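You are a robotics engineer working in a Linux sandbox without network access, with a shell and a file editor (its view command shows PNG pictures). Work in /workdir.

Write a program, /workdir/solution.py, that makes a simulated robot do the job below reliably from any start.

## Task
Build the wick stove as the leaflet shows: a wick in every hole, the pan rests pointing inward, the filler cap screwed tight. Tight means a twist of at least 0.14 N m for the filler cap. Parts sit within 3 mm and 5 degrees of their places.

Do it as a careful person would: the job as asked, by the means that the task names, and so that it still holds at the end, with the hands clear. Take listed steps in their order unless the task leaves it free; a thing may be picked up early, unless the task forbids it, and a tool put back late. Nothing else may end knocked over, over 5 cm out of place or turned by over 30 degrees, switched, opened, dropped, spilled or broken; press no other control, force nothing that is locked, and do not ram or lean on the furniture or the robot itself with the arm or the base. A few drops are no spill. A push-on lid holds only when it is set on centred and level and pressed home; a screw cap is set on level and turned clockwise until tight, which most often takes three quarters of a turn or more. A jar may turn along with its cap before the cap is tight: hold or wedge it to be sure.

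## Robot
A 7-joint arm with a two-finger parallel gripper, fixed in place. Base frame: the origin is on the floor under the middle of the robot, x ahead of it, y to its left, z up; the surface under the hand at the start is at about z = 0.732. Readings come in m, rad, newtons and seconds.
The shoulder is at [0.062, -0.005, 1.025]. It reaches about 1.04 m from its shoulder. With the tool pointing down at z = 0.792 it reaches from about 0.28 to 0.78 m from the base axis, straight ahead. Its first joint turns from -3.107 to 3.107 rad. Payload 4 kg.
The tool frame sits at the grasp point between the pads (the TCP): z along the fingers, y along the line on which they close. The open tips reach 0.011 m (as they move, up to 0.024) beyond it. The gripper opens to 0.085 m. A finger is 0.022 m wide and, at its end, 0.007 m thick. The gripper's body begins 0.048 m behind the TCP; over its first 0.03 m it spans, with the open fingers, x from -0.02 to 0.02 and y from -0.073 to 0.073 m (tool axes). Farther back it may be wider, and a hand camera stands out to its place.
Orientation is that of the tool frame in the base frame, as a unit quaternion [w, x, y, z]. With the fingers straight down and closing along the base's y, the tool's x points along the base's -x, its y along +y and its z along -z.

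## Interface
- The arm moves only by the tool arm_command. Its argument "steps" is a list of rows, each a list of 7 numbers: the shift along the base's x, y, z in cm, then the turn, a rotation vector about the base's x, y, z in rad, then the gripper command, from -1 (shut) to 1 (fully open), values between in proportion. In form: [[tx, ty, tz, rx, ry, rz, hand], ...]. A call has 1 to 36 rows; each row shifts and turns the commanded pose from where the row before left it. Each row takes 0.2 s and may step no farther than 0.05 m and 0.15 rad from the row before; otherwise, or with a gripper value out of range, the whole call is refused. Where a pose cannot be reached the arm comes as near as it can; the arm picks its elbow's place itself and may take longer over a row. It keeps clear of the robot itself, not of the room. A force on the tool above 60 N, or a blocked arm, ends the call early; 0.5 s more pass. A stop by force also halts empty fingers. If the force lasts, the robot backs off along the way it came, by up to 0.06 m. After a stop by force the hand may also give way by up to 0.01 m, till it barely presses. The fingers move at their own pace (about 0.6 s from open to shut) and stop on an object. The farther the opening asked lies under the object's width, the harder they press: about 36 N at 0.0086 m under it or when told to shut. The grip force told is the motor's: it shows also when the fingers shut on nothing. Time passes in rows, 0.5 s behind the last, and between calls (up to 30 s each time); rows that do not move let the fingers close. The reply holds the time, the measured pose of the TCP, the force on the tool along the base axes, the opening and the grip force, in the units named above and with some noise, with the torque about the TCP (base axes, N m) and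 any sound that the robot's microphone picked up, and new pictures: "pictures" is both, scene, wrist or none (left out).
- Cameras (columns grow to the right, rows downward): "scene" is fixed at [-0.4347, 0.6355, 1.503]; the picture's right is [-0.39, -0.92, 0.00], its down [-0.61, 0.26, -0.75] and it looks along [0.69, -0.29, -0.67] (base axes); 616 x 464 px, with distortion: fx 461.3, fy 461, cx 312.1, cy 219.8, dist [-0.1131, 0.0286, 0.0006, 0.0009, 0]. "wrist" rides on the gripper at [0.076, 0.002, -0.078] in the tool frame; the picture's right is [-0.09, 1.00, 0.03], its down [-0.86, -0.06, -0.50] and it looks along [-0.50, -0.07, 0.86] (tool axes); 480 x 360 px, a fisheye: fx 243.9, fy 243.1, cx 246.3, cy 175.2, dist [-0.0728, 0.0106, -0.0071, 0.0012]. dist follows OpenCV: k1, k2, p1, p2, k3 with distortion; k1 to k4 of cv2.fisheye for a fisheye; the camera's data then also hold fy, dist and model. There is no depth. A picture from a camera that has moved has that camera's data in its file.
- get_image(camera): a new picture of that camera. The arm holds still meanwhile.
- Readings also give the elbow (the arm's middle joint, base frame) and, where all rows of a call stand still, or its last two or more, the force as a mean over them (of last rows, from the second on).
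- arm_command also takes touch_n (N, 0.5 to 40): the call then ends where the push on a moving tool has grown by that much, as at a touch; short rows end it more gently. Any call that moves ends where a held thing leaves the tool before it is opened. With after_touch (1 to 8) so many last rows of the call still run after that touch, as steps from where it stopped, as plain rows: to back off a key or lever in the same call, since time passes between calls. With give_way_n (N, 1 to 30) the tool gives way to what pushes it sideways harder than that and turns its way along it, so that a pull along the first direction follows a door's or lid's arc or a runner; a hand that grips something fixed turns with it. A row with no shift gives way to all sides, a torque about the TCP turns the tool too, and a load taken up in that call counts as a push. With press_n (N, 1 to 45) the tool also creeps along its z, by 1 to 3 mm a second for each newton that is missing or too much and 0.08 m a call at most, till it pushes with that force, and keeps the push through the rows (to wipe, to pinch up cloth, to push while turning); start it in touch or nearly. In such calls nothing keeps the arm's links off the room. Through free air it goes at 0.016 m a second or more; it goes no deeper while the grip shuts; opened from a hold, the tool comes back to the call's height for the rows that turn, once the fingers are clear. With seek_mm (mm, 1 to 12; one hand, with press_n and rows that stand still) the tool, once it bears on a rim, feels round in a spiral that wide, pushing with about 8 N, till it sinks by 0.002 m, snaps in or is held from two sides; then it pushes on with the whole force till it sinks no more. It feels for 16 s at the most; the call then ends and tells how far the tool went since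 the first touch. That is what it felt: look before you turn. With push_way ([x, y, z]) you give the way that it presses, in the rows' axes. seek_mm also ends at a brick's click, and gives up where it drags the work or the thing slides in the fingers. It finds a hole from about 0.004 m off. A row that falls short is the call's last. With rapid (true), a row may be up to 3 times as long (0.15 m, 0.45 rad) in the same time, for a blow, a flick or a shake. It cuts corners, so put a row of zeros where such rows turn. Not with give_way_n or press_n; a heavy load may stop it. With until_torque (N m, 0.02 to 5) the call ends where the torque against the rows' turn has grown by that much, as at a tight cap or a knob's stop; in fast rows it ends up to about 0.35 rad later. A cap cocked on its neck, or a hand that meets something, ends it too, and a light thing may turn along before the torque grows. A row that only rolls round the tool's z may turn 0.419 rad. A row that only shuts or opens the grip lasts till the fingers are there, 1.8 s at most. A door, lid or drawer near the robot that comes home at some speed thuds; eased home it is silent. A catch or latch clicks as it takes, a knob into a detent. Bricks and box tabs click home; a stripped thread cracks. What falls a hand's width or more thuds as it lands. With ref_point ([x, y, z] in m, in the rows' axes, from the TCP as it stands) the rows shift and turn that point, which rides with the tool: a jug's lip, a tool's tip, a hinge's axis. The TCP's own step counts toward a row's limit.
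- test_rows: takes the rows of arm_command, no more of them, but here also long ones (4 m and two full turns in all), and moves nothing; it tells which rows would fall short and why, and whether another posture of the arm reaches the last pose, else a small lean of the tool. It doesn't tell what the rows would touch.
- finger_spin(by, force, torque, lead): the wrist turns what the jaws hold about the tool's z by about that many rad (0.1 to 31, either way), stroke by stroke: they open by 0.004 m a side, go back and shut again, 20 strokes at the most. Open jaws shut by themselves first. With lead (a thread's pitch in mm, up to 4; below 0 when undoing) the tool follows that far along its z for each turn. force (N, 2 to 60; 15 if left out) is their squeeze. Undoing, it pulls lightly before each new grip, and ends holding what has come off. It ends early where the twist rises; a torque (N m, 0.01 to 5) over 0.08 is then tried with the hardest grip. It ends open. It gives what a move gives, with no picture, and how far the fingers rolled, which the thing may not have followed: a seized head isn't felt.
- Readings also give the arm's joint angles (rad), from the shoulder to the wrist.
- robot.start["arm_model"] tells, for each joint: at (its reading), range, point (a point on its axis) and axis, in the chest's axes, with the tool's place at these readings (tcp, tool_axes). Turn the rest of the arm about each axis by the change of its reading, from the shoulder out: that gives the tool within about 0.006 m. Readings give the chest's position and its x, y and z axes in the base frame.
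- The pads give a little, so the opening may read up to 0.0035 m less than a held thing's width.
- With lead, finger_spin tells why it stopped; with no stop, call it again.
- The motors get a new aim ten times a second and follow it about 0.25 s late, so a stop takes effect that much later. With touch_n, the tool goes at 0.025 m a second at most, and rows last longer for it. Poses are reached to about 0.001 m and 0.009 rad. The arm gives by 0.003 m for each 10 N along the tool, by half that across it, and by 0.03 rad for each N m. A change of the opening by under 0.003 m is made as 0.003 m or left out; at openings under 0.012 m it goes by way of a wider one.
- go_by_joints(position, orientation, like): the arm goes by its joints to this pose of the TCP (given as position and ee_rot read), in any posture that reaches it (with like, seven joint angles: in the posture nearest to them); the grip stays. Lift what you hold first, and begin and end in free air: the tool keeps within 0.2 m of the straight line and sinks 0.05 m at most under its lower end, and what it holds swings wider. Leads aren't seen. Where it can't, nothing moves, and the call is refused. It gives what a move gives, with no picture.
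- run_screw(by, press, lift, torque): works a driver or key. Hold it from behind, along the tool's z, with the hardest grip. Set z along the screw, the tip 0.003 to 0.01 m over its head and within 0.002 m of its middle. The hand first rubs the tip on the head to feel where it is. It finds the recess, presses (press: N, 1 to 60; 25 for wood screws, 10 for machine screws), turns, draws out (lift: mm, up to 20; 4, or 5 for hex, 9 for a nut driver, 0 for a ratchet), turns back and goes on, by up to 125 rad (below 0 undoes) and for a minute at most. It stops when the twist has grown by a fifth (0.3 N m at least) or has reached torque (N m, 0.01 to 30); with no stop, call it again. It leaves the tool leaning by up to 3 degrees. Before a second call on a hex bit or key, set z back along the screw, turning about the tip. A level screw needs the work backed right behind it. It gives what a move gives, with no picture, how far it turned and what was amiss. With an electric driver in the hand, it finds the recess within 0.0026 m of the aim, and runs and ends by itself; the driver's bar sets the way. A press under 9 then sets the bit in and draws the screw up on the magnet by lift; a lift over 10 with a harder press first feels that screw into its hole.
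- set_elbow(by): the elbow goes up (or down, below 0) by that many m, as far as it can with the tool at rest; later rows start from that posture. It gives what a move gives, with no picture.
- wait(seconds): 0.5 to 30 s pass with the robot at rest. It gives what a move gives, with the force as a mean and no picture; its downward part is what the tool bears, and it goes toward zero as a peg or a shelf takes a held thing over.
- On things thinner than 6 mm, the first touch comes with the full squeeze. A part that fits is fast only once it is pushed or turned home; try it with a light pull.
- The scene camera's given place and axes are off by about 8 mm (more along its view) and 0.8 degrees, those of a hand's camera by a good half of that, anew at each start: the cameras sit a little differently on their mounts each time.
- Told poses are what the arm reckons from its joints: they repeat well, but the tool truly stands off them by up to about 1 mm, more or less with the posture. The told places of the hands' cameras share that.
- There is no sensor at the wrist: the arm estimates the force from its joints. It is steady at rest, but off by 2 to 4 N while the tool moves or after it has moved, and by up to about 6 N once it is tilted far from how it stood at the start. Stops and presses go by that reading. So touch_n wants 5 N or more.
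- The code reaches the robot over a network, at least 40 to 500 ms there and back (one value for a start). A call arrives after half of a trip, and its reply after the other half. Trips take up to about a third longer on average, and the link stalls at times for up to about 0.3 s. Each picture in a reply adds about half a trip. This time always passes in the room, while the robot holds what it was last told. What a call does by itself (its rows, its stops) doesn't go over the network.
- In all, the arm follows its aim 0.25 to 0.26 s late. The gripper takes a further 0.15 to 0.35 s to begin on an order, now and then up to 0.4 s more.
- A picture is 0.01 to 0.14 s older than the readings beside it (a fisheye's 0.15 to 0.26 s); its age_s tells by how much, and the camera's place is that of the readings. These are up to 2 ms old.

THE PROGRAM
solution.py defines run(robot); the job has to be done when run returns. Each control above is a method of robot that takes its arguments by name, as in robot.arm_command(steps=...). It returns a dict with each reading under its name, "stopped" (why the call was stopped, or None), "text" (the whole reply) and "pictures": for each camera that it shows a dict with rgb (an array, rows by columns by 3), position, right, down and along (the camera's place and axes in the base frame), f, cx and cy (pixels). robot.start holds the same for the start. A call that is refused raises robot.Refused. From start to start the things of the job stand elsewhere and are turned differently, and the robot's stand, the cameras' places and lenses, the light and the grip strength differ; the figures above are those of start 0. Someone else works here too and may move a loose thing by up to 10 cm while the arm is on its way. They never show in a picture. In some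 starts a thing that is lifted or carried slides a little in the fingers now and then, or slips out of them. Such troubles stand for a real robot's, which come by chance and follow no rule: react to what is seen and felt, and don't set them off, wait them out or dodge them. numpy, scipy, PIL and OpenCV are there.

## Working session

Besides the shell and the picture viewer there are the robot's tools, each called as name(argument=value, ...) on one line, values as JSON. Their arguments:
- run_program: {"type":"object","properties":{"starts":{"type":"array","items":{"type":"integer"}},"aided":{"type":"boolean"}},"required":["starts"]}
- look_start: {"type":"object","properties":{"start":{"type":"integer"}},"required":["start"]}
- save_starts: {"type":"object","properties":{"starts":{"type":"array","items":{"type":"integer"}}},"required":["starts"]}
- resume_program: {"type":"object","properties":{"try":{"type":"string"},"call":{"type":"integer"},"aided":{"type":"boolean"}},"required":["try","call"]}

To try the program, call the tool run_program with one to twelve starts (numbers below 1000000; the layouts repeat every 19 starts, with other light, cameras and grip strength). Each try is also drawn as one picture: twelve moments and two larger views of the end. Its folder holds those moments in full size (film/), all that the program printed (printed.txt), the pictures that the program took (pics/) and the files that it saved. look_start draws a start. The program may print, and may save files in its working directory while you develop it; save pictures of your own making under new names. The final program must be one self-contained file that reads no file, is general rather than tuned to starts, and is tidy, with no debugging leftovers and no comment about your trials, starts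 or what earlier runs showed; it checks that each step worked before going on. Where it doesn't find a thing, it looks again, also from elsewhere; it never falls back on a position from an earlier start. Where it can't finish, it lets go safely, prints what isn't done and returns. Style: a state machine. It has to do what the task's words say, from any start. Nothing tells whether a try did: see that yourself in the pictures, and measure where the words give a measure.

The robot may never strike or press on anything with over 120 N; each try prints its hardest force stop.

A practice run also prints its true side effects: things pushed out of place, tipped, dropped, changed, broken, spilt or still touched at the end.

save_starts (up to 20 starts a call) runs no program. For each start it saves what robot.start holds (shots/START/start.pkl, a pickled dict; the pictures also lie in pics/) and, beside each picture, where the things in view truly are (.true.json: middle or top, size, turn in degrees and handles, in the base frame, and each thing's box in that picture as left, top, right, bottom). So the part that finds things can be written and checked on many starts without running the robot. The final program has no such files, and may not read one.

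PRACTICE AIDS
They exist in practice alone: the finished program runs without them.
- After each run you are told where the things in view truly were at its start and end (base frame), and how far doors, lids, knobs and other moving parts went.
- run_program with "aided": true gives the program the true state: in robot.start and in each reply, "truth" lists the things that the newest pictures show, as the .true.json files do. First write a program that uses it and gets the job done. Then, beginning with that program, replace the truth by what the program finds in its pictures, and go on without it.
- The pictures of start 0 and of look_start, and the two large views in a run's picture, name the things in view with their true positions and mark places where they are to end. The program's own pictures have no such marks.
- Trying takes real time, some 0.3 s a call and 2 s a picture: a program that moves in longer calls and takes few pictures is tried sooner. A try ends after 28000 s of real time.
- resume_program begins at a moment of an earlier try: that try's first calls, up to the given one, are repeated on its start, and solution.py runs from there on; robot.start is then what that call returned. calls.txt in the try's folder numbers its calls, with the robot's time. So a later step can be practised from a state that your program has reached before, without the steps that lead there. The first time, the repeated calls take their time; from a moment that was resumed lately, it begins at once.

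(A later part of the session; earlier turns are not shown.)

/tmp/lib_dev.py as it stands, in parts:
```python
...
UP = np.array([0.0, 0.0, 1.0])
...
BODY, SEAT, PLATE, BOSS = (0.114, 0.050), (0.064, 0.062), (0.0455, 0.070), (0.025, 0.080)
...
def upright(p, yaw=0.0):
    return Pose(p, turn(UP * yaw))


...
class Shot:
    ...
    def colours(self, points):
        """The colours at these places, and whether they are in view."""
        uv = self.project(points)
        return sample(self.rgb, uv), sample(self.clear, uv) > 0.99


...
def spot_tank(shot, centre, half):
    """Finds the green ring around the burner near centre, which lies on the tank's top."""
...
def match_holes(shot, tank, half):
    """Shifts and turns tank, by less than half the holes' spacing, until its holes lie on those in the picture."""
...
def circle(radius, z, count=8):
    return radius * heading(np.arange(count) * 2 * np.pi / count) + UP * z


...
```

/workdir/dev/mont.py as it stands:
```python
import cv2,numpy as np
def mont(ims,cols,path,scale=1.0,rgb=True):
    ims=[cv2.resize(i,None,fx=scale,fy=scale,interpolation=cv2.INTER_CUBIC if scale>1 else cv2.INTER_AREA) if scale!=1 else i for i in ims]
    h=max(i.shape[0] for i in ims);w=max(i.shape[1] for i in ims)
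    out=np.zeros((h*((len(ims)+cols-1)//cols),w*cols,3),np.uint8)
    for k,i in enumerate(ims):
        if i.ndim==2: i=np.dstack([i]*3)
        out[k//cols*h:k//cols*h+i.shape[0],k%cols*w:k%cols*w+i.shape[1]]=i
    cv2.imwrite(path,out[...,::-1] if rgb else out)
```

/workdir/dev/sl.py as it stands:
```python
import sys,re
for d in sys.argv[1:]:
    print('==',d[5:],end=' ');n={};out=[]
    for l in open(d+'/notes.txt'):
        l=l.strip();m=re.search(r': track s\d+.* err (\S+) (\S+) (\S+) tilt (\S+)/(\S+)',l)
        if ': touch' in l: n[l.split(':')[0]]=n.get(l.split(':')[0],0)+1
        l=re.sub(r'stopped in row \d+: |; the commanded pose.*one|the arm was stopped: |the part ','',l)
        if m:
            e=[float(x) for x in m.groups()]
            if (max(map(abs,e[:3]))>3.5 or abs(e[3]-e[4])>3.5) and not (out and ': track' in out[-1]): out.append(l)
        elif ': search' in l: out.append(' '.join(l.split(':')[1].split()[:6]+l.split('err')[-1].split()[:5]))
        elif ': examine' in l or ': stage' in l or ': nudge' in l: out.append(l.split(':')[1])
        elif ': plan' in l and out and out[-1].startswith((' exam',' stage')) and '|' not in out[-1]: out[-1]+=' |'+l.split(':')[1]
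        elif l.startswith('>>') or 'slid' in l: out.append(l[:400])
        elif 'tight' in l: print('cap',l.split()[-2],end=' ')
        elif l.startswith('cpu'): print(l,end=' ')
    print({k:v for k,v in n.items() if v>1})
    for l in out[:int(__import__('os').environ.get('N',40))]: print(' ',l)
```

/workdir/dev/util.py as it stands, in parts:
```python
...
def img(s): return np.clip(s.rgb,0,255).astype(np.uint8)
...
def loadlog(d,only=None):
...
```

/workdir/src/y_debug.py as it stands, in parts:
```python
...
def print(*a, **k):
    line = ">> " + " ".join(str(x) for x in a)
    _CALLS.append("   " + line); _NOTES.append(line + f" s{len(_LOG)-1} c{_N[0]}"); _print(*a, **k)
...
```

run_program(starts=[100,101,102,103,104,105,106,107,108,109,110,111])

```text
start 100: the program ran to its end; ended at 872 s after 509 calls; force stops 0; side effects: none; picture: runs/018_start100/film.png
truly, at the start (base frame, m): stove tank middle [0.35, 0.485, 0.769], turned -28.0 degrees; stove wick middle [0.018, 0.579, 0.764], turned -45.0 degrees; stove wick middle [0.051, 0.557, 0.764], turned -49.0 degrees; stove wick middle [0.084, 0.535, 0.764], turned -159.0 degrees; stove wick middle [0.118, 0.512, 0.764], turned 128.0 degrees; stove wick middle [0.042, 0.615, 0.764], turned -11.0 degrees; stove wick middle [0.075, 0.593, 0.764], turned -59.0 degrees; stove wick middle [0.109, 0.571, 0.764], turned 107.0 degrees; stove wick middle [0.142, 0.549, 0.764], turned 162.0 degrees; wide flame sleeve middle [0.211, 0.636, 0.771], turned 38.0 degrees; narrow flame sleeve middle [0.157, 0.815, 0.774], turned 153.0 degrees; wind shield middle [0.564, 0.391, 0.776], turned -123.0 degrees; flame spreader middle [0.273, 0.324, 0.741], turned 7.0 degrees; pan rest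 middle [0.427, 0.266, 0.806], turned -100.0 degrees; pan rest middle [0.481, 0.257, 0.806], turned -100.0 degrees; pan rest middle [0.536, 0.247, 0.806], turned -100.0 degrees
truly, at the end (base frame, m): stove tank middle [0.351, 0.486, 0.769], turned -28.0 degrees; stove wick middle [0.34, 0.521, 0.8], turned -133.0 degrees; stove wick middle [0.334, 0.454, 0.8], turned 83.0 degrees; stove wick middle [0.316, 0.476, 0.8], turned -10.0 degrees; stove wick middle [0.368, 0.517, 0.8], turned 78.0 degrees; wide flame sleeve middle [0.351, 0.486, 0.831], turned 25.0 degrees; narrow flame sleeve middle [0.351, 0.486, 0.844], turned 126.0 degrees; wind shield middle [0.351, 0.487, 0.828], turned -106.0 degrees; flame spreader middle [0.351, 0.486, 0.893], turned 9.0 degrees; pan rest middle [0.278, 0.484, 0.852], turned -178.0 degrees; pan rest middle [0.39, 0.423, 0.852], turned -58.0 degrees; pan rest middle [0.385, 0.55, 0.852], turned 62.0 degrees; filler cap middle [0.306, 0.402, 0.791], turned 133.0 degrees; wick block middle [0.08, 0.564, 0.746], turned -34.0 degrees; leaflet middle [0.457, 0.762, 0.861], turned -45.0 degrees
The stove is built.

start 101: the program ran to its end; ended at 235 s after 116 calls; force stops 0; side effects: none; picture: runs/018_start101/film.png
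truly, at the start (base frame, m): stove tank middle [0.376, 0.546, 0.77], turned -42.0 degrees; stove wick middle [0.003, 0.621, 0.765], turned 112.0 degrees; stove wick middle [0.029, 0.591, 0.765], turned 105.0 degrees; stove wick middle [0.054, 0.56, 0.765], turned 75.0 degrees; stove wick middle [0.08, 0.529, 0.765], turned -35.0 degrees; stove wick middle [0.037, 0.649, 0.765], turned 62.0 degrees; stove wick middle [0.063, 0.619, 0.765], turned -55.0 degrees; stove wick middle [0.088, 0.588, 0.765], turned -57.0 degrees; stove wick middle [0.114, 0.557, 0.765], turned -38.0 degrees; wide flame sleeve middle [0.291, 0.777, 0.773], turned 17.0 degrees; narrow flame sleeve middle [0.056, 0.775, 0.775], turned 27.0 degrees; wind shield middle [0.483, 0.238, 0.778], turned -174.0 degrees; flame spreader middle [0.212, 0.62, 0.743], turned 26.0 degrees; pan rest middle [0.642, 0.416, 0.807], turned -180.0 degrees; pan rest middle [0.642, 0.361, 0.807], turned -180.0 degrees; pan rest middle [0.642, 0.306, 0.807], turned -180.0 degrees
truly, at the end (base frame, m): stove tank middle [0.376, 0.546, 0.77], turned -42.0 degrees; stove wick middle [0.003, 0.621, 0.765], turned 112.0 degrees; stove wick middle [0.029, 0.591, 0.765], turned 105.0 degrees; stove wick middle [0.054, 0.56, 0.765], turned 75.0 degrees; stove wick middle [0.08, 0.529, 0.765], turned -35.0 degrees; stove wick middle [0.037, 0.649, 0.765], turned 62.0 degrees; stove wick middle [0.063, 0.619, 0.765], turned -55.0 degrees; stove wick middle [0.088, 0.588, 0.765], turned -57.0 degrees; stove wick middle [0.114, 0.557, 0.765], turned -38.0 degrees; wide flame sleeve middle [0.291, 0.777, 0.773], turned 17.0 degrees; narrow flame sleeve middle [0.056, 0.775, 0.775], turned 27.0 degrees; wind shield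 middle [0.483, 0.238, 0.778], turned -174.0 degrees; flame spreader middle [0.212, 0.62, 0.743], turned 26.0 degrees; pan rest middle [0.642, 0.416, 0.807], turned -180.0 degrees; pan rest middle [0.642, 0.361, 0.807], turned -180.0 degrees; pan rest middle [0.642, 0.306, 0.807], turned -180.0 degrees
filler cap, calibrate: the tank's holes are not to be seen
filler cap, calibrate: the tank's holes are not to be seen
filler cap, calibrate: the arm fell short
filler cap, calibrate: the tank's holes are not to be seen
filler cap, calibrate: the tank's holes are not to be seen
filler cap, calibrate: the arm fell short
filler cap, calibrate: the tank's holes are not to be seen
filler cap, calibrate: the tank's holes are not to be seen
filler cap, calibrate: the arm fell short
filler cap, calibrate: the tank's holes are not to be seen
filler cap, calibrate: the tank's holes are not to be seen
filler cap, calibrate: the arm fell short
filler cap, calibrate: the tank's holes are not to be seen
filler cap, calibrate: the tank's holes are not to be seen
filler cap, calibrate: the arm fell short
filler cap, calibrate: the tank's holes are not to be seen
Not done: filler cap, wick 1, wick 2, wick 3, wick 4, wick 5, wick 6, wick 7, wick 8, wide sleeve, narrow sleeve, flame spreader, wind shield, pan rest 1, pan rest 2, pan rest 3

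start 102: the program ran to its end; ended at 1051 s after 523 calls; force stops 0; side effects: none; picture: runs/018_start102/film.png
truly, at the start (base frame, m): stove tank middle [0.37, 0.427, 0.764], turned -43.0 degrees; stove wick middle [0.054, 0.547, 0.759], turned -180.0 degrees; stove wick middle [0.084, 0.521, 0.759], turned -138.0 degrees; stove wick middle [0.113, 0.494, 0.759], turned 112.0 degrees; stove wick middle [0.143, 0.467, 0.759], turned 116.0 degrees; stove wick middle [0.084, 0.58, 0.759], turned 166.0 degrees; stove wick middle [0.113, 0.553, 0.759], turned -5.0 degrees; stove wick middle [0.143, 0.526, 0.759], turned -98.0 degrees; stove wick middle [0.173, 0.499, 0.759], turned -171.0 degrees; wide flame sleeve middle [0.262, 0.695, 0.767], turned 97.0 degrees; narrow flame sleeve middle [0.03, 0.662, 0.769], turned 117.0 degrees; wind shield middle [0.444, 0.156, 0.772], turned -72.0 degrees; flame spreader middle [0.263, 0.307, 0.737], turned -162.0 degrees; pan rest middle [0.684, 0.261, 0.801], turned 107.0 degrees; pan rest middle [0.632, 0.245, 0.801], turned 107.0 degrees; pan rest middle [0.579, 0.229, 0.801], turned 107.0 degrees
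truly, at the end (base frame, m): stove tank middle [0.369, 0.431, 0.764], turned -45.0 degrees; stove wick middle [0.333, 0.431, 0.795], turned 152.0 degrees; stove wick middle [0.343, 0.456, 0.795], turned -79.0 degrees; wide flame sleeve middle [0.369, 0.431, 0.827], turned 7.0 degrees; narrow flame sleeve middle [0.369, 0.431, 0.839], turned 87.0 degrees; wind shield middle [0.37, 0.431, 0.824], turned -41.0 degrees; flame spreader middle [0.37, 0.431, 0.889], turned 48.0 degrees; pan rest middle [0.298, 0.45, 0.848], turned 165.0 degrees; pan rest middle [0.388, 0.362, 0.847], turned -75.0 degrees; pan rest middle [0.419, 0.483, 0.847], turned 45.0 degrees; filler cap middle [0.302, 0.364, 0.786], turned 49.0 degrees; leaflet middle [0.62, 0.628, 0.857], turned -42.0 degrees; slotted block middle [0.624, 0.267, 0.74], turned -163.0 degrees
wide sleeve, pick: the part is not in the fingers
The stove is built.

start 103: the program ran to its end; ended at 1077 s after 541 calls; force stops 0; side effects: none; picture: runs/018_start103/film.png
truly, at the start (base frame, m): stove tank middle [0.483, 0.46, 0.77], turned -27.0 degrees; stove wick middle [0.131, 0.539, 0.765], turned -89.0 degrees; stove wick middle [0.169, 0.527, 0.765], turned 59.0 degrees; stove wick middle [0.207, 0.515, 0.765], turned -39.0 degrees; stove wick middle [0.246, 0.503, 0.765], turned -36.0 degrees; stove wick middle [0.145, 0.581, 0.765], turned 71.0 degrees; stove wick middle [0.183, 0.569, 0.765], turned -83.0 degrees; stove wick middle [0.221, 0.557, 0.765], turned 171.0 degrees; stove wick middle [0.259, 0.545, 0.765], turned -29.0 degrees; wide flame sleeve middle [0.354, 0.645, 0.772], turned 107.0 degrees; narrow flame sleeve middle [0.26, 0.726, 0.775], turned -157.0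 degrees; wind shield middle [0.756, 0.324, 0.777], turned 31.0 degrees; flame spreader middle [0.388, 0.306, 0.742], turned 17.0 degrees; pan rest middle [0.546, 0.206, 0.807], turned -119.0 degrees; pan rest middle [0.594, 0.179, 0.807], turned -119.0 degrees; pan rest middle [0.642, 0.152, 0.807], turned -119.0 degrees
truly, at the end (base frame, m): stove tank middle [0.484, 0.46, 0.77], turned -28.0 degrees; stove wick middle [0.467, 0.428, 0.801], turned 10.0 degrees; stove wick middle [0.449, 0.45, 0.801], turned 102.0 degrees; stove wick middle [0.501, 0.492, 0.801], turned 33.0 degrees; wide flame sleeve middle [0.484, 0.459, 0.832], turned 89.0 degrees; narrow flame sleeve middle [0.484, 0.46, 0.845], turned 175.0 degrees; wind shield middle [0.484, 0.461, 0.829], turned 33.0 degrees; flame spreader middle [0.483, 0.46, 0.894], turned 34.0 degrees; pan rest middle [0.522, 0.398, 0.853], turned -58.0 degrees; pan rest middle [0.41, 0.457, 0.853], turned -178.0 degrees; pan rest middle [0.518, 0.525, 0.853], turned 62.0 degrees; filler cap middle [0.439, 0.376, 0.792], turned 33.0 degrees; wick block middle [0.195, 0.542, 0.747], turned -18.0 degrees; leaflet middle [0.605, 0.711, 0.862], turned -39.0 degrees
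wide sleeve, locate: the part is not where it was
The stove is built.

start 104: the program ran to its end; ended at 888 s after 479 calls; force stops 0; side effects: none; picture: runs/018_start104/film.png
truly, at the start (base frame, m): stove tank middle [0.435, 0.497, 0.776], turned -31.0 degrees; stove wick middle [0.095, 0.556, 0.771], turned 61.0 degrees; stove wick middle [0.13, 0.537, 0.771], turned -169.0 degrees; stove wick middle [0.165, 0.518, 0.771], turned -34.0 degrees; stove wick middle [0.2, 0.498, 0.771], turned 103.0 degrees; stove wick middle [0.117, 0.595, 0.771], turned -151.0 degrees; stove wick middle [0.152, 0.575, 0.771], turned -10.0 degrees; stove wick middle [0.187, 0.556, 0.771], turned -47.0 degrees; stove wick middle [0.222, 0.537, 0.771], turned -147.0 degrees; wide flame sleeve middle [0.297, 0.679, 0.778], turned 59.0 degrees; narrow flame sleeve middle [0.192, 0.815, 0.781], turned 0.0 degrees; wind shield middle [0.459, 0.188, 0.783], turned 71.0 degrees; flame spreader middle [0.213, 0.4, 0.748], turned 115.0 degrees; pan rest middle [0.559, 0.254, 0.813], turned -58.0 degrees; pan rest middle [0.606, 0.283, 0.813], turned -58.0 degrees; pan rest middle [0.653, 0.312, 0.813], turned -58.0 degrees
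truly, at the end (base frame, m): stove tank middle [0.435, 0.498, 0.776], turned -31.0 degrees; stove wick middle [0.417, 0.466, 0.807], turned 57.0 degrees; stove wick middle [0.4, 0.49, 0.807], turned -152.0 degrees; stove wick middle [0.427, 0.533, 0.807], turned -167.0 degrees; stove wick middle [0.454, 0.529, 0.807], turned 167.0 degrees; wide flame sleeve middle [0.434, 0.499, 0.838], turned -16.0 degrees; narrow flame sleeve middle [0.436, 0.499, 0.851], turned -15.0 degrees; wind shield middle [0.436, 0.498, 0.835], turned 101.0 degrees; flame spreader middle [0.436, 0.499, 0.9], turned 100.0 degrees; pan rest middle [0.362, 0.499, 0.859], turned 179.0 degrees; pan rest middle [0.472, 0.56, 0.859], turned 60.0 degrees; pan rest middle [0.471, 0.435, 0.859], turned -61.0 degrees; filler cap middle [0.387, 0.416, 0.798], turned -44.0 degrees; wick block middle [0.159, 0.547, 0.753], turned -29.0 degrees; leaflet middle [0.652, 0.667, 0.868], turned -49.0 degrees
The stove is built.

start 105: the program ran to its end; ended at 963 s after 502 calls; force stops 0; side effects: none; picture: runs/018_start105/film.png
truly, at the start (base frame, m): stove tank middle [0.391, 0.393, 0.772], turned -31.0 degrees; stove wick middle [0.005, 0.47, 0.767], turned 103.0 degrees; stove wick middle [0.04, 0.45, 0.767], turned -156.0 degrees; stove wick middle [0.075, 0.43, 0.767], turned 158.0 degrees; stove wick middle [0.11, 0.41, 0.767], turned 105.0 degrees; stove wick middle [0.027, 0.508, 0.767], turned 131.0 degrees; stove wick middle [0.062, 0.488, 0.767], turned 178.0 degrees; stove wick middle [0.097, 0.468, 0.767], turned 81.0 degrees; stove wick middle [0.132, 0.449, 0.767], turned -44.0 degrees; wide flame sleeve middle [0.474, 0.118, 0.774], turned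 146.0 degrees; narrow flame sleeve middle [0.138, 0.629, 0.777], turned -62.0 degrees; wind shield middle [0.22, 0.544, 0.779], turned -15.0 degrees; flame spreader middle [0.199, 0.332, 0.744], turned 159.0 degrees; pan rest middle [0.67, 0.234, 0.809], turned 117.0 degrees; pan rest middle [0.621, 0.21, 0.809], turned 117.0 degrees; pan rest middle [0.572, 0.185, 0.809], turned 117.0 degrees
truly, at the end (base frame, m): stove tank middle [0.391, 0.393, 0.772], turned -31.0 degrees; stove wick middle [0.356, 0.384, 0.803], turned 131.0 degrees; stove wick middle [0.427, 0.402, 0.803], turned 29.0 degrees; wide flame sleeve middle [0.392, 0.393, 0.834], turned 174.0 degrees; narrow flame sleeve middle [0.391, 0.394, 0.847], turned -123.0 degrees; wind shield middle [0.391, 0.394, 0.831], turned -32.0 degrees; flame spreader middle [0.392, 0.394, 0.896], turned 127.0 degrees; pan rest middle [0.426, 0.329, 0.855], turned -61.0 degrees; pan rest middle [0.318, 0.395, 0.855], turned 179.0 degrees; pan rest middle [0.428, 0.455, 0.855], turned 59.0 degrees; filler cap middle [0.342, 0.312, 0.794], turned 150.0 degrees; leaflet middle [0.508, 0.7, 0.865], turned -47.0 degrees; slotted block middle [0.61, 0.23, 0.748], turned -153.0 degrees
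The stove is built.

start 106: the program ran to its end; ended at 957 s after 493 calls; force stops 0; side effects: none; picture: runs/018_start106/film.png
truly, at the start (base frame, m): stove tank middle [0.442, 0.394, 0.773], turned 119.0 degrees; stove wick middle [0.078, 0.574, 0.768], turned 68.0 degrees; stove wick middle [0.113, 0.556, 0.768], turned 37.0 degrees; stove wick middle [0.149, 0.537, 0.768], turned -45.0 degrees; stove wick middle [0.184, 0.518, 0.768], turned -29.0 degrees; stove wick middle [0.099, 0.613, 0.768], turned -163.0 degrees; stove wick middle [0.134, 0.595, 0.768], turned -156.0 degrees; stove wick middle [0.169, 0.576, 0.768], turned -42.0 degrees; stove wick middle [0.205, 0.557, 0.768], turned 129.0 degrees; wide flame sleeve middle [0.625, 0.212, 0.775], turned -46.0 degrees; narrow flame sleeve middle [0.248, 0.682, 0.778], turned 121.0 degrees; wind shield middle [0.342, 0.594, 0.78], turned -75.0 degrees; flame spreader middle [0.218, 0.338, 0.745], turned -136.0 degrees; pan rest middle [0.416, 0.183, 0.81], turned -135.0 degrees; pan rest middle [0.455, 0.144, 0.81], turned -135.0 degrees; pan rest middle [0.494, 0.104, 0.81], turned -135.0 degrees
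truly, at the end (base frame, m): stove tank middle [0.442, 0.394, 0.773], turned 119.0 degrees; stove wick middle [0.425, 0.426, 0.804], turned -55.0 degrees; stove wick middle [0.453, 0.429, 0.804], turned 164.0 degrees; stove wick middle [0.433, 0.36, 0.804], turned 166.0 degrees; wide flame sleeve middle [0.442, 0.395, 0.835], turned -17.0 degrees; narrow flame sleeve middle [0.443, 0.394, 0.848], turned 60.0 degrees; wind shield middle [0.443, 0.394, 0.832], turned -91.0 degrees; flame spreader middle [0.443, 0.394, 0.897], turned -152.0 degrees; pan rest middle [0.379, 0.359, 0.856], turned -151.0 degrees; pan rest middle [0.505, 0.356, 0.856], turned -31.0 degrees; pan rest middle [0.444, 0.468, 0.856], turned 89.0 degrees; filler cap middle [0.525, 0.44, 0.795], turned 154.0 degrees; slotted block middle [0.441, 0.125, 0.749], turned -45.0 degrees; leaflet middle [0.584, 0.638, 0.865], turned -44.0 degrees; wick block middle [0.142, 0.566, 0.75], turned -28.0 degrees
The stove is built.

start 107: the program ran to its end; ended at 940 s after 519 calls; force stops 0; side effects: none; picture: runs/018_start107/film.png
truly, at the start (base frame, m): stove tank middle [0.446, 0.323, 0.766], turned -46.0 degrees; stove wick middle [0.21, 0.512, 0.761], turned 152.0 degrees; stove wick middle [0.234, 0.48, 0.761], turned 170.0 degrees; stove wick middle [0.258, 0.448, 0.761], turned -146.0 degrees; stove wick middle [0.282, 0.416, 0.761], turned 25.0 degrees; stove wick middle [0.246, 0.539, 0.761], turned -131.0 degrees; stove wick middle [0.27, 0.507, 0.761], turned 59.0 degrees; stove wick middle [0.294, 0.475, 0.761], turned 160.0 degrees; stove wick middle [0.318, 0.443, 0.761], turned -139.0 degrees; wide flame sleeve middle [0.359, 0.571, 0.769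], turned -64.0 degrees; narrow flame sleeve middle [0.13, 0.436, 0.771], turned -172.0 degrees; wind shield middle [0.638, 0.124, 0.774], turned -1.0 degrees; flame spreader middle [0.265, 0.317, 0.739], turned 140.0 degrees; pan rest middle [0.523, 0.016, 0.803], turned -124.0 degrees; pan rest middle [0.569, -0.015, 0.803], turned -124.0 degrees; pan rest middle [0.614, -0.046, 0.803], turned -124.0 degrees
truly, at the end (base frame, m): stove tank middle [0.446, 0.32, 0.766], turned -48.0 degrees; stove wick middle [0.41, 0.322, 0.797], turned -134.0 degrees; stove wick middle [0.422, 0.347, 0.797], turned -4.0 degrees; stove wick middle [0.473, 0.344, 0.797], turned 116.0 degrees; wide flame sleeve middle [0.446, 0.319, 0.829], turned -81.0 degrees; narrow flame sleeve middle [0.446, 0.319, 0.841], turned 154.0 degrees; wind shield middle [0.446, 0.321, 0.826], turned 26.0 degrees; flame spreader middle [0.446, 0.32, 0.891], turned 137.0 degrees; pan rest middle [0.459, 0.249, 0.849], turned -78.0 degrees; pan rest middle [0.377, 0.342, 0.849], turned 162.0 degrees; pan rest middle [0.499, 0.369, 0.85], turned 42.0 degrees; filler cap middle [0.375, 0.257, 0.789], turned 50.0 degrees; leaflet middle [0.699, 0.513, 0.859], turned -51.0 degrees; wick block middle [0.264, 0.477, 0.743], turned -53.0 degrees
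pan rest 1, inspect: the part is not to be seen in its place
The stove is built.

start 108: the program ran to its end; ended at 910 s after 494 calls; force stops 0; side effects: none; picture: runs/018_start108/film.png
truly, at the start (base frame, m): stove tank middle [0.356, 0.429, 0.771], turned -28.0 degrees; stove wick middle [0.053, 0.541, 0.766], turned 155.0 degrees; stove wick middle [0.075, 0.508, 0.766], turned -132.0 degrees; stove wick middle [0.097, 0.474, 0.766], turned -41.0 degrees; stove wick middle [0.118, 0.44, 0.766], turned -31.0 degrees; stove wick middle [0.09, 0.565, 0.766], turned -172.0 degrees; stove wick middle [0.112, 0.532, 0.766], turned -113.0 degrees; stove wick middle [0.134, 0.498, 0.766], turned -162.0 degrees; stove wick middle [0.155, 0.464, 0.766], turned 91.0 degrees; wide flame sleeve middle [0.322, 0.666, 0.774], turned -148.0 degrees; narrow flame sleeve middle [0.113, 0.693, 0.776], turned -173.0 degrees; wind shield middle [0.415, 0.181, 0.779], turned -99.0 degrees; flame spreader middle [0.195, 0.554, 0.744], turned 27.0 degrees; pan rest middle [0.608, 0.211, 0.808], turned 40.0 degrees; pan rest middle [0.572, 0.253, 0.808], turned 40.0 degrees; pan rest middle [0.537, 0.295, 0.808], turned 40.0 degrees
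truly, at the end (base frame, m): stove tank middle [0.449, 0.417, 0.771], turned -29.0 degrees; stove wick middle [0.418, 0.436, 0.802], turned 125.0 degrees; stove wick middle [0.415, 0.408, 0.802], turned -170.0 degrees; wide flame sleeve middle [0.448, 0.418, 0.834], turned 138.0 degrees; narrow flame sleeve middle [0.449, 0.418, 0.846], turned 143.0 degrees; wind shield middle [0.449, 0.417, 0.831], turned -68.0 degrees; flame spreader middle [0.448, 0.418, 0.896], turned 12.0 degrees; pan rest middle [0.483, 0.481, 0.854], turned 61.0 degrees; pan rest middle [0.486, 0.355, 0.854], turned -59.0 degrees; pan rest middle [0.377, 0.417, 0.854], turned -179.0 degrees; filler cap middle [0.402, 0.335, 0.793], turned -5.0 degrees; leaflet middle [0.504, 0.758, 0.864], turned -40.0 degrees; slotted block middle [0.59, 0.268, 0.747], turned 130.0 degrees
The stove is built.

start 109: the program ran to its end; ended at 1092 s after 539 calls; force stops 0; side effects: none; picture: runs/018_start109/film.png
truly, at the start (base frame, m): stove tank middle [0.317, 0.481, 0.768], turned -57.0 degrees; stove wick middle [-0.063, 0.546, 0.763], turned 49.0 degrees; stove wick middle [-0.028, 0.526, 0.763], turned 177.0 degrees; stove wick middle [0.006, 0.505, 0.763], turned 54.0 degrees; stove wick middle [0.04, 0.484, 0.763], turned -51.0 degrees; stove wick middle [-0.04, 0.584, 0.763], turned -3.0 degrees; stove wick middle [-0.006, 0.563, 0.763], turned -153.0 degrees; stove wick middle [0.028, 0.543, 0.763], turned -57.0 degrees; stove wick middle [0.063, 0.522, 0.763], turned -66.0 degrees; wide flame sleeve middle [0.105, 0.624, 0.77], turned 118.0 degrees; narrow flame sleeve middle [0.201, 0.774, 0.773], turned -162.0 degrees; wind shield middle [0.377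, 0.213, 0.775], turned -138.0 degrees; flame spreader middle [0.136, 0.395, 0.74], turned -61.0 degrees; pan rest middle [0.595, 0.273, 0.805], turned 21.0 degrees; pan rest middle [0.575, 0.324, 0.805], turned 21.0 degrees; pan rest middle [0.555, 0.375, 0.805], turned 21.0 degrees
truly, at the end (base frame, m): stove tank middle [0.318, 0.482, 0.768], turned -57.0 degrees; stove wick middle [0.282, 0.489, 0.799], turned -29.0 degrees; stove wick middle [0.299, 0.512, 0.799], turned 105.0 degrees; wide flame sleeve middle [0.319, 0.481, 0.83], turned 91.0 degrees; narrow flame sleeve middle [0.318, 0.482, 0.843], turned -170.0 degrees; wind shield middle [0.318, 0.482, 0.827], turned -120.0 degrees; flame spreader middle [0.318, 0.482, 0.892], turned -73.0 degrees; pan rest middle [0.38, 0.522, 0.851], turned 33.0 degrees; pan rest middle [0.254, 0.514, 0.851], turned 153.0 degrees; pan rest middle [0.322, 0.408, 0.851], turned -87.0 degrees; filler cap middle [0.238, 0.43, 0.79], turned -7.0 degrees; leaflet middle [0.568, 0.673, 0.86], turned -41.0 degrees; slotted block middle [0.596, 0.332, 0.744], turned 111.0 degrees
wick 1, inspect: the part is not to be seen in its place
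narrow sleeve, locate: the part is not where it was
The stove is built.

start 110: the program ran to its end; ended at 2764 s after 1212 calls; force stops 0; side effects: cs side0 tipped; cs side0 was pushed out of place; picture: runs/018_start110/film.png
truly, at the start (base frame, m): stove tank middle [0.363, 0.471, 0.776], turned -48.0 degrees; stove wick middle [0.018, 0.504, 0.771], turned 111.0 degrees; stove wick middle [0.05, 0.479, 0.771], turned 169.0 degrees; stove wick middle [0.082, 0.455, 0.771], turned 62.0 degrees; stove wick middle [0.113, 0.431, 0.771], turned -57.0 degrees; stove wick middle [0.045, 0.539, 0.771], turned -115.0 degrees; stove wick middle [0.077, 0.514, 0.771], turned 75.0 degrees; stove wick middle [0.108, 0.49, 0.771], turned -4.0 degrees; stove wick middle [0.14, 0.466, 0.771], turned 100.0 degrees; wide flame sleeve middle [0.643, 0.332, 0.779], turned -69.0 degrees; narrow flame sleeve middle [0.041, 0.73, 0.781], turned -81.0 degrees; wind shield middle [0.491, 0.181, 0.784], turned 125.0 degrees; flame spreader middle [-0.01, 0.633, 0.749], turned 13.0 degrees; pan rest middle [0.332, 0.745, 0.813], turned 175.0 degrees; pan rest middle [0.327, 0.69, 0.813], turned 175.0 degrees; pan rest middle [0.322, 0.635, 0.813], turned 175.0 degrees
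truly, at the end (base frame, m): stove tank middle [0.364, 0.471, 0.776], turned -48.0 degrees; stove wick middle [0.362, 0.436, 0.807], turned -61.0 degrees; stove wick middle [0.337, 0.447, 0.807], turned -121.0 degrees; stove wick middle [0.391, 0.496, 0.807], turned -53.0 degrees; wide flame sleeve middle [0.364, 0.472, 0.839], turned -42.0 degrees; narrow flame sleeve middle [0.365, 0.471, 0.851], turned -114.0 degrees; wind shield middle [0.365, 0.471, 0.836], turned 167.0 degrees; flame spreader middle [0.364, 0.471, 0.901], turned -24.0 degrees; pan rest middle [0.279, 0.537, 0.739], turned 152.0 degrees; pan rest middle [0.379, 0.399, 0.86], turned -78.0 degrees; pan rest middle [0.418, 0.52, 0.86], turned 42.0 degrees; filler cap middle [0.293, 0.408, 0.799], turned -51.0 degrees; slotted block middle [0.305, 0.693, 0.752], turned -96.0 degrees; wick block middle [0.079, 0.485, 0.753], turned -37.0 degrees; leaflet middle [0.623, 0.613, 0.869], turned -33.0 degrees
pan rest 3, inspect: the part is not to be seen in its place
pan rest 3, inspect: the part is not to be seen in its place
pan rest 3, choose: the hand cannot get at the part
pan rest 3, choose: the hand cannot get at the part
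pan rest 3, choose: the hand cannot get at the part
pan rest 3, choose: the hand cannot get at the part
pan rest 3, choose: the hand cannot get at the part
pan rest 3, choose: the hand cannot get at the part
pan rest 3, choose: no such part is to be seen
pan rest 3, choose: the hand cannot get at the part
pan rest 3, choose: the hand cannot get at the part
pan rest 3, choose: no such part is to be seen
pan rest 3, choose: the hand cannot get at the part
pan rest 3, choose: the hand cannot get at the part
pan rest 3, choose: the hand cannot get at the part
pan rest 3, choose: the hand cannot get at the part
pan rest 3, choose: the hand cannot get at the part
pan rest 3, choose: the hand cannot get at the part
Not done: pan rest 3

start 111: the program ran to its end; ended at 918 s after 494 calls; force stops 0; side effects: none; picture: runs/018_start111/film.png
truly, at the start (base frame, m): stove tank middle [0.5, 0.35, 0.771], turned -37.0 degrees; stove wick middle [0.148, 0.507, 0.766], turned 149.0 degrees; stove wick middle [0.168, 0.473, 0.766], turned 138.0 degrees; stove wick middle [0.189, 0.438, 0.766], turned 112.0 degrees; stove wick middle [0.209, 0.404, 0.766], turned 163.0 degrees; stove wick middle [0.186, 0.53, 0.766], turned -178.0 degrees; stove wick middle [0.206, 0.495, 0.766], turned -66.0 degrees; stove wick middle [0.227, 0.461, 0.766], turned 19.0 degrees; stove wick middle [0.247, 0.427, 0.766], turned 21.0 degrees; wide flame sleeve middle [0.732, 0.186, 0.774], turned 16.0 degrees; narrow flame sleeve middle [0.267, 0.615, 0.776], turned -39.0 degrees; wind shield middle [0.38, 0.593, 0.779], turned -147.0 degrees; flame spreader middle [0.318, 0.315, 0.744], turned -53.0 degrees; pan rest middle [0.481, 0.116, 0.808], turned -94.0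 degrees; pan rest middle [0.536, 0.112, 0.808], turned -94.0 degrees; pan rest middle [0.591, 0.108, 0.808], turned -94.0 degrees
truly, at the end (base frame, m): stove tank middle [0.498, 0.348, 0.771], turned -37.0 degrees; stove wick middle [0.534, 0.353, 0.802], turned 101.0 degrees; stove wick middle [0.503, 0.313, 0.802], turned 36.0 degrees; stove wick middle [0.462, 0.343, 0.802], turned -170.0 degrees; stove wick middle [0.469, 0.369, 0.802], turned -121.0 degrees; wide flame sleeve middle [0.497, 0.349, 0.834], turned 7.0 degrees; narrow flame sleeve middle [0.498, 0.348, 0.846], turned -16.0 degrees; wind shield middle [0.499, 0.348, 0.831], turned -170.0 degrees; flame spreader middle [0.498, 0.349, 0.896], turned -61.0 degrees; pan rest middle [0.526, 0.279, 0.855], turned -67.0 degrees; pan rest middle [0.426, 0.357, 0.854], turned 173.0 degrees; pan rest middle [0.542, 0.405, 0.854], turned 53.0 degrees; filler cap middle [0.44, 0.273, 0.793], turned -59.0 degrees; leaflet middle [0.683, 0.559, 0.864], turned -48.0 degrees
The stove is built.
```

```bash
cd /workdir; N=14 python3 dev/sl.py runs/018_start10[02-9] runs/018_start111 | cut -c1-220;  N=30 python3 dev/sl.py runs/018_start110 | cut -c1-220; head -30 runs/018_start101/trace.txt | cut -c1-200; ls runs/018_start101/pics | head; cat dev/t57.py dev/util.py
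```

```text
== 018_start100 cap 18.29 cpu 64 {'wick 8': 2, 'pan rest 1': 2, 'pan rest 2': 4}
  >> The stove is built. s89 c509
== 018_start102 cap 18.27 cpu 142 {'pan rest 1': 4, 'pan rest 3': 3, 'pan rest 2': 2}
  >> wide sleeve, pick: is not in the fingers s58 c297
  search s71 c327 1.59 0.88 0.88 wide sleeve: search s71 c327
   examine s75 c335 0.56 43.73 | plan s75 c335 0.12 0.00 0.00 3.50
  >> The stove is built. s106 c523
== 018_start103 cap 18.29 cpu 149 {'pan rest 2': 4, 'pan rest 3': 2}
  >> wide sleeve, locate: is not where it was s58 c301
  search s71 c330 1.51 0.90 0.88 wide sleeve: search s71 c330
   examine s75 c338 0.54 43.51 | plan s75 c338 0.02 0.00 0.00 3.50
  >> The stove is built. s106 c541
== 018_start104 cap 18.62 cpu 64 {'pan rest 2': 2, 'pan rest 1': 4}
  >> The stove is built. s88 c479
== 018_start105 cap 18.27 cpu 66 {'wick 2': 2, 'wick 7': 2, 'wick 8': 2, 'pan rest 1': 2, 'pan rest 2': 2}
  >> The stove is built. s91 c502
== 018_start106 cap 18.27 cpu 64 {'pan rest 1': 2}
  >> The stove is built. s88 c493
== 018_start107 cap 18.29 cpu 65 {'pan rest 3': 4, 'pan rest 1': 4, 'pan rest 2': 4}
  >> pan rest 1, inspect: is not to be seen in its place s83 c462
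  >> The stove is built. s90 c519
== 018_start108 cap 18.27 cpu 65 {'pan rest 1': 2, 'pan rest 2': 4}
  >> The stove is built. s90 c494
== 018_start109 cap 18.27 cpu 144 {'pan rest 1': 4, 'pan rest 3': 4}
  >> wick 1, inspect: is not to be seen in its place s29 c127
  wide sleeve: slid s62 c307 0.12
  >> narrow sleeve, locate: is not where it was s65 c317
  search s78 c348 1.41 0.92 0.87 narrow sleeve: search s78 c348
   examine s82 c356 0.49 45.47 | plan s82 c356 2.37 20.00 20.00 56.00
  >> The stove is built. s109 c539
== 018_start111 cap 18.88 cpu 65 {'pan rest 3': 4}
  >> The stove is built. s88 c494
== 018_start110 cap 18.27 cpu 1081 {'pan rest 3': 9, 'pan rest 2': 10, 'pan rest 1': 4}
  flame spreader: slid s67 c344 0.09
  >> pan rest 3, inspect: is not to be seen in its place s79 c444
  >> pan rest 3, inspect: is not to be seen in its place s81 c450
  search s94 c479 1.23 0.64 0.63 pan rest 3: search s94
   examine s98 c487 0.60 1.25 | plan s98 c487 3.41 4.00 4.77 58.00
  >> pan rest 3, choose: the hand cannot get at s108 c604
  search s121 c634 1.24 0.80 0.74 pan rest 3: search s121
   examine s125 c642 0.61 1.94
  >> pan rest 3, choose: the hand cannot get at s125 c642
  search s138 c671 1.21 0.72 0.70 pan rest 3: search s138
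   examine s142 c679 0.60 1.99
  >> pan rest 3, choose: the hand cannot get at s142 c679
  search s155 c708 1.18 0.76 0.56 pan rest 3: search s155
   examine s159 c716 0.59 1.85
  >> pan rest 3, choose: the hand cannot get at s159 c716
  search s172 c745 1.22 0.74 0.73 pan rest 3: search s172
   examine s176 c753 0.61 1.97
  >> pan rest 3, choose: the hand cannot get at s176 c753
  search s189 c782 1.23 0.74 0.67 pan rest 3: search s189
   examine s193 c790 0.61 1.91
  >> pan rest 3, choose: the hand cannot get at s193 c790
  search s206 c819 0.82 0.60 0.59 pan rest 3: search s206
   examine s210 c827 0.29 7.05
   examine s214 c837 0.36 64.44
   examine s218 c846 0.15 32.73
  >> pan rest 3, choose: no such part is to be seen s218 c846
  search s231 c875 1.21 1.02 0.77 pan rest 3: search s231
   examine s235 c883 0.61 1.82
  >> pan rest 3, choose: the hand cannot get at s235 c883
  search s248 c913 1.23 0.75 0.72 pan rest 3: search s248
0 t0.0 __init__/__init__/_init2 [0.0554, 0.3722, 1.0928] F[0.0, 0.0, 0.0] T[0.0, 0.0, 0.0] gap 0.0852 j7 1.559 
1 t3.6 send/follow/go/calibrate [0.4117, 0.5607, 1.0222] F[0.5, 0.6, 1.1] T[-0.09, 0.11, -0.07] gap 0.0852 j7 2.637 
2 t4.5 send/rest/shoot/_shoot2/calibrate [0.4113, 0.5607, 1.0223] F[0.58, 0.58, 1.12] T[-0.07, 0.15, -0.04] gap 0.0852 j7 2.635 
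   shot 0 calibrate
   >> filler cap, calibrate: the tank's holes are not to be seen
3 t5.7 send/rest/recover [0.4113, 0.5607, 1.0222] F[0.56, 0.6, 1.12] T[-0.1, 0.11, -0.06] gap 0.0852 j7 2.635 
4 t7.8 send/line/recover [0.4114, 0.561, 1.0626] F[0.0, 0.4, 0.6] T[-0.16, 0.0, -0.09] gap 0.0852 j7 2.635 
5 t16.3 send/follow/go/calibrate [0.3896, 0.5726, 1.03] F[0.7, 0.1, 0.4] T[-0.02, -0.04, -0.01] gap 0.0852 j7 -1.513 
6 t18.8 send/follow/go/calibrate [0.3855, 0.5762, 1.0218] F[-0.9, -0.5, 1.1] T[0.08, -0.14, 0.12] gap 0.0852 j7 -2.459 
7 t19.7 send/rest/shoot/_shoot2/calibrate [0.3857, 0.576, 1.0218] F[-0.95, -0.51, 1.12] T[0.09, -0.13, 0.12] gap 0.0852 j7 -2.457 
   shot 1 calibrate
   >> filler cap, calibrate: the tank's holes are not to be seen
8 t21.0 send/rest/recover [0.3857, 0.576, 1.0218] F[-0.93, -0.49, 1.12] T[0.06, -0.12, 0.11] gap 0.0852 j7 -2.457 
9 t22.9 send/line/recover [0.3855, 0.5764, 1.0626] F[-0.1, -0.4, 1.7] T[-0.02, -0.12, -0.28] gap 0.0852 j7 -2.468 
10 t27.2 send/follow/go/overlook/glimpse_tank [0.0504, 0.5495, 1.05] F[-0.7, 0.9, 0.6] T[-0.11, -0.2, 0.08] gap 0.0852 j7 -1.562 
11 t28.1 send/rest/shoot/_shoot2/overlook [0.0513, 0.549, 1.0506] F[0.14, 1.01, 2.02] T[-0.2, 0.0, 0.09] gap 0.0852 j7 -1.562 
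   shot 2 overlook/glimpse_tank/calibrate
12 t30.4 send/follow/go/overlook/glimpse_tank [-0.1808, 0.4923, 1.0513] F[0.9, 1.0, 1.9] T[-0.14, 0.21, -0.1] gap 0.0852 j7 -1.881 
13 t31.3 send/rest/shoot/_shoot2/overlook [-0.1805, 0.4924, 1.0512] F[0.85, 0.53, 1.57] T[-0.06, 0.16, -0.06] gap 0.0852 j7 -1.881 
   shot 3 overlook/glimpse_tank/calibrate
14 t33.6 send/follow/go/overlook/glimpse_tank [-0.3006, 0.4105, 1.0519] F[0.5, 0.6, 1.4] T[-0.18, 0.0, -0.13] gap 0.0852 j7 -2.011 out of reach, approached as far as the arm can: row 4 (row 4: the arm
15 t35.6 send/line/follow/go/overlook [-0.3133, 0.3967, 1.0513] F[0.1, 1.4, 2.0] T[-0.26, 0.12, -0.19] gap 0.0852 j7 -2.164 out of reach, approached as far as the arm can: row 2 (row 2: the arm would 
   >> filler cap, calibrate: the arm fell short
16 t37.5 send/rest/recover [-0.3136, 0.3959, 1.0504] F[0.18, 1.43, 1.97] T[-0.37, 0.22, -0.11] gap 0.0852 j7 -2.168 
17 t38.4 send/line/recover [-0.3137, 0.396, 1.0539] F[0.2, 0.9, 1.1] T[-0.29, 0.12, -0.26] gap 0.0852 j7 -2.162 out of reach, approached as far as the arm can: row 1 (row 1: the arm would meet the rob
18 t40.1 raise_elbow/go/calibrate [-0.3134, 0.3963, 1.0547] F[-1.0, 0.5, 0.9] T[-0.27, -0.19, -0.1] gap 0.0852 j7 -2.121 out of reach, approached as far as the arm can: row 1
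19 t45.9 send/follow/go/calibrate [0.3843, 0.5769, 1.023] F[0.2, 0.5, 1.2] T[-0.2, -0.07, -0.1] gap 0.0852 j7 -2.864 
20 t47.6 send/rest/shoot/_shoot2/calibrate [0.3857, 0.5764, 1.0228] F[0.03, 0.43, 1.14] T[-0.28, -0.18, -0.03] gap 0.0852 j7 -2.862 
   shot 4 calibrate
   >> filler cap, calibrate: the tank's holes are not to be seen
000_scene.json
000_scene.png
000_wrist.json
000_wrist.png
001_scene.json
001_scene.png
003_wrist.json
003_wrist.png
007_scene.json
007_scene.png
from util import *
ims=[]
for a in sys.argv[2:]:
    d,ii=a.split(':');L=loadlog('../runs/'+d)
    for i in map(int,ii.split(',')):
        s=L[i];w=int(sys.argv[1])
        if s.held is not None: pose=s.tool@s.held;ims.append(crop(s,[(s.kind,pose)],Thing(s.kind,pose).middle,w=w,k=180//w))
        else: t=s.things[-1];ims.append(crop(s,[(t.kind,t.pose)],t.middle,w=w,k=180//w))
ims+=[ims[0]*0]*(-len(ims)%5)
cv2.imwrite('/tmp/n.png',np.vstack([np.hstack(ims[k:k+5]) for k in range(0,len(ims),5)])[...,::-1])
import sys,pickle,json,glob,time
sys.path.insert(0,'/workdir');sys.path.insert(0,'/workdir/dev')
import numpy as np, cv2
np.set_printoptions(precision=4,suppress=True,linewidth=160,legacy='1.25')
from mont import mont
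import importlib.util
def lib(parts):
    src=''.join(open(f).read() for p in parts for f in sorted(glob.glob(f'/workdir/src/{p}_*.py')))
    open('/tmp/lib_dev.py','w').write(src)
    g={'__name__':'lib'};exec(compile(src,'/tmp/lib_dev.py','exec'),g);return g
globals().update({k:v for k,v in lib('abcdefg').items() if not k.startswith('__')})
def loadrun(d):
    start,log=pickle.load(open(d+'/log.pkl','rb'))
    shots=[]
    for r in log:
        s=Shot(r['pictures']['wrist'],tool_pose(r),r['finger_gap']);s.tag=r['tag'];s.r=r
        if 'mount' in r: s.correct(r['mount'])
        shots.append(s)
    return start,shots
def truth(n):
    T={}
    for f in ('scene','wrist'):
        for t in json.load(open(f'/workdir/shots/{n}/pics/000_{f}.true.json'))['things']:
            L=T.setdefault(t['name'],[])
            if not any(x['centre']==t['centre'] for x in L): L.append(t)
    return T
def img(s): return np.clip(s.rgb,0,255).astype(np.uint8)
def draw(im,s,kind,pose,others=(),col=(255,0,255),k=1,off=(0,0)):
    P,_=kind.outline(pose,s.camera.p);P=P[in_sight(pose.apply(P),s.camera.p,others)]
    for u,v in (s.project(pose.apply(P))-off+0.5)*k-0.5: cv2.circle(im,(int(round(u*16)),int(round(v*16))),12 if k>1 else 6,col,-1,cv2.LINE_AA,4)
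    return im
def crop(s,things,centre,w=60,k=4,others=(),h=None):
    h=h or w
    u,v=s.project(centre).round().astype(int);M=np.array([[k,0,-(u-w-0.5)*k-0.5],[0,k,-(v-h-0.5)*k-0.5]],float)
    im=cv2.warpAffine(img(s),M,(2*w*k,2*h*k),flags=cv2.INTER_CUBIC)
    for (kind,pose),col in zip(things,[(255,0,255),(0,255,255),(0,255,0)]*9): draw(im,s,kind,pose,others,col,k,(u-w,v-h))
    return im
def survey(d):
    start,shots=loadrun(d);mount,p,yaw=pickle.load(open(d+'/cal.pkl','rb'))
    for s in shots: s.correct(mount)
    tank=upright(p,yaw)
    white=np.median(np.concatenate([s.colours(tank.apply(circle(0.055,0.062,36)))[0] for s in shots[:8]]),0);white/=white.mean()
    for s in shots: s.rgb/=white
    return shots,upright(p,yaw),truth(int(d.split('start')[1])%19)
def true_pose(t,kind,z0=None):
    c=np.array(t['centre'])
    if kind.name=='pan rest':
        R=turn(UP*(t['yaw']+180)*DEG)@turn([0,t['tilt']*DEG,0]);return Pose(c-R@[0.0215,0,0.0715],R)
    return upright(at_height(c,t['foot_top_z'][0]),(t['yaw']-90)*DEG if kind.name=='tank' else 0)
NAMES={'stove tank':TANK,'stove wick':WICK,'wide flame sleeve':WIDE,'narrow flame sleeve':NARROW,'wind shield':SHIELD,'flame spreader':SPREADER,'pan rest':REST,'filler cap':CAP}
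def loadlog(d,only=None):
    log=sum((pickle.load(open(f,'rb'))[1] for f in ([only] if only else sorted(glob.glob(d+'/log*.pkl'))[:3])),[]);out=[]
    for r in log:
        pic=dict(r['pictures']['wrist']);pic['rgb']=cv2.imdecode(pic['rgb'],1)
        s=Shot(pic,tool_pose(r),r['finger_gap'],r['white']).correct(r['mount']);s.r=r;s.tag=r['tag'];s.step=r['step']
        s.held=Pose(*r['held']) if r['held'] else None
        s.things=[Thing(KINDS[n],Pose(*p)) for n,p in r['things']]
        s.kind=next((k for k in KINDS.values() if s.step.startswith(k.name)),None)
        out.append(s)
    return out
KINDS={k.name:k for k in (TANK,CAP,WICK,WIDE,NARROW,SHIELD,SPREADER,REST,BOTTLE,*RACKS.values())};KINDS["rack"]=Kind("rack",[Ring(0.04,0,0.03)],0.04,0.03)
TN={v:k for k,v in NAMES.items()}
def held_truth(s):
    T=[t for t in s.r.get('truth',[]) if t['name']==TN[s.kind]]
    if not T: return None
    return min(T,key=lambda t:np.linalg.norm(t['centre']-s.tool.apply([0,0,0.03])))
```

```bash
cd /workdir/dev; export OMP_NUM_THREADS=1; cat > t60.py <<'P'
from util import *
L=loadlog('../runs/018_start101')
spot0=np.array([0.376,0.546,0.781])
for s in (L[0],L[1]):
    sp=spot_tank(s,spot0,0.13);print(sp)
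    if sp is not None: print(match_holes(s,upright(sp-UP*BODY[1]),0.02))
    print(s.colours(spot0+circle(0.08,0,8))[0], s.colours(spot0+circle(0.055,0.012,4))[0])
sc=cv2.imread('../runs/018_start101/pics/000_scene.png')[...,::-1]
cv2.imwrite('/tmp/n.png',np.hstack([img(L[0]),img(L[1]),cv2.resize(sc,(478,360))])[...,::-1])
P
python3 t60.py
```

```text
None
[[ 56.957  101.9258  80.6016]
 [ 52.1426  88.2363  71.1875]
 [ 56.1387  99.1641  78.377 ]
 [ 69.3125 117.3125  93.9688]
 [ 79.8281 118.125  101.1094]
 [ 71.4043 112.6191  92.2734]
 [ 82.2832 118.4395 102.1543]
 [ 71.3438 110.8926  93.3125]] [[145.5234 167.4551 160.4551]
 [121.041  139.0938 133.0938]
 [156.7188 182.4375 175.2324]
 [157.293  180.6992 173.6367]]
None
[[ 52.0488  92.3125  73.0488]
 [ 51.3379  90.1504  72.6816]
 [ 64.2383 104.3828  84.6055]
 [ 62.2344 108.2344  87.2656]
 [ 75.4922 115.8047  97.6094]
 [ 75.3105 115.375   97.9336]
 [ 73.0742 112.377   93.9805]
 [ 68.9844 111.7031  91.6875]] [[108.8516 124.7422 116.7031]
 [135.25   155.625  149.875 ]
 [151.9141 176.7891 169.0664]
 [153.7881 177.7881 170.7637]]
```

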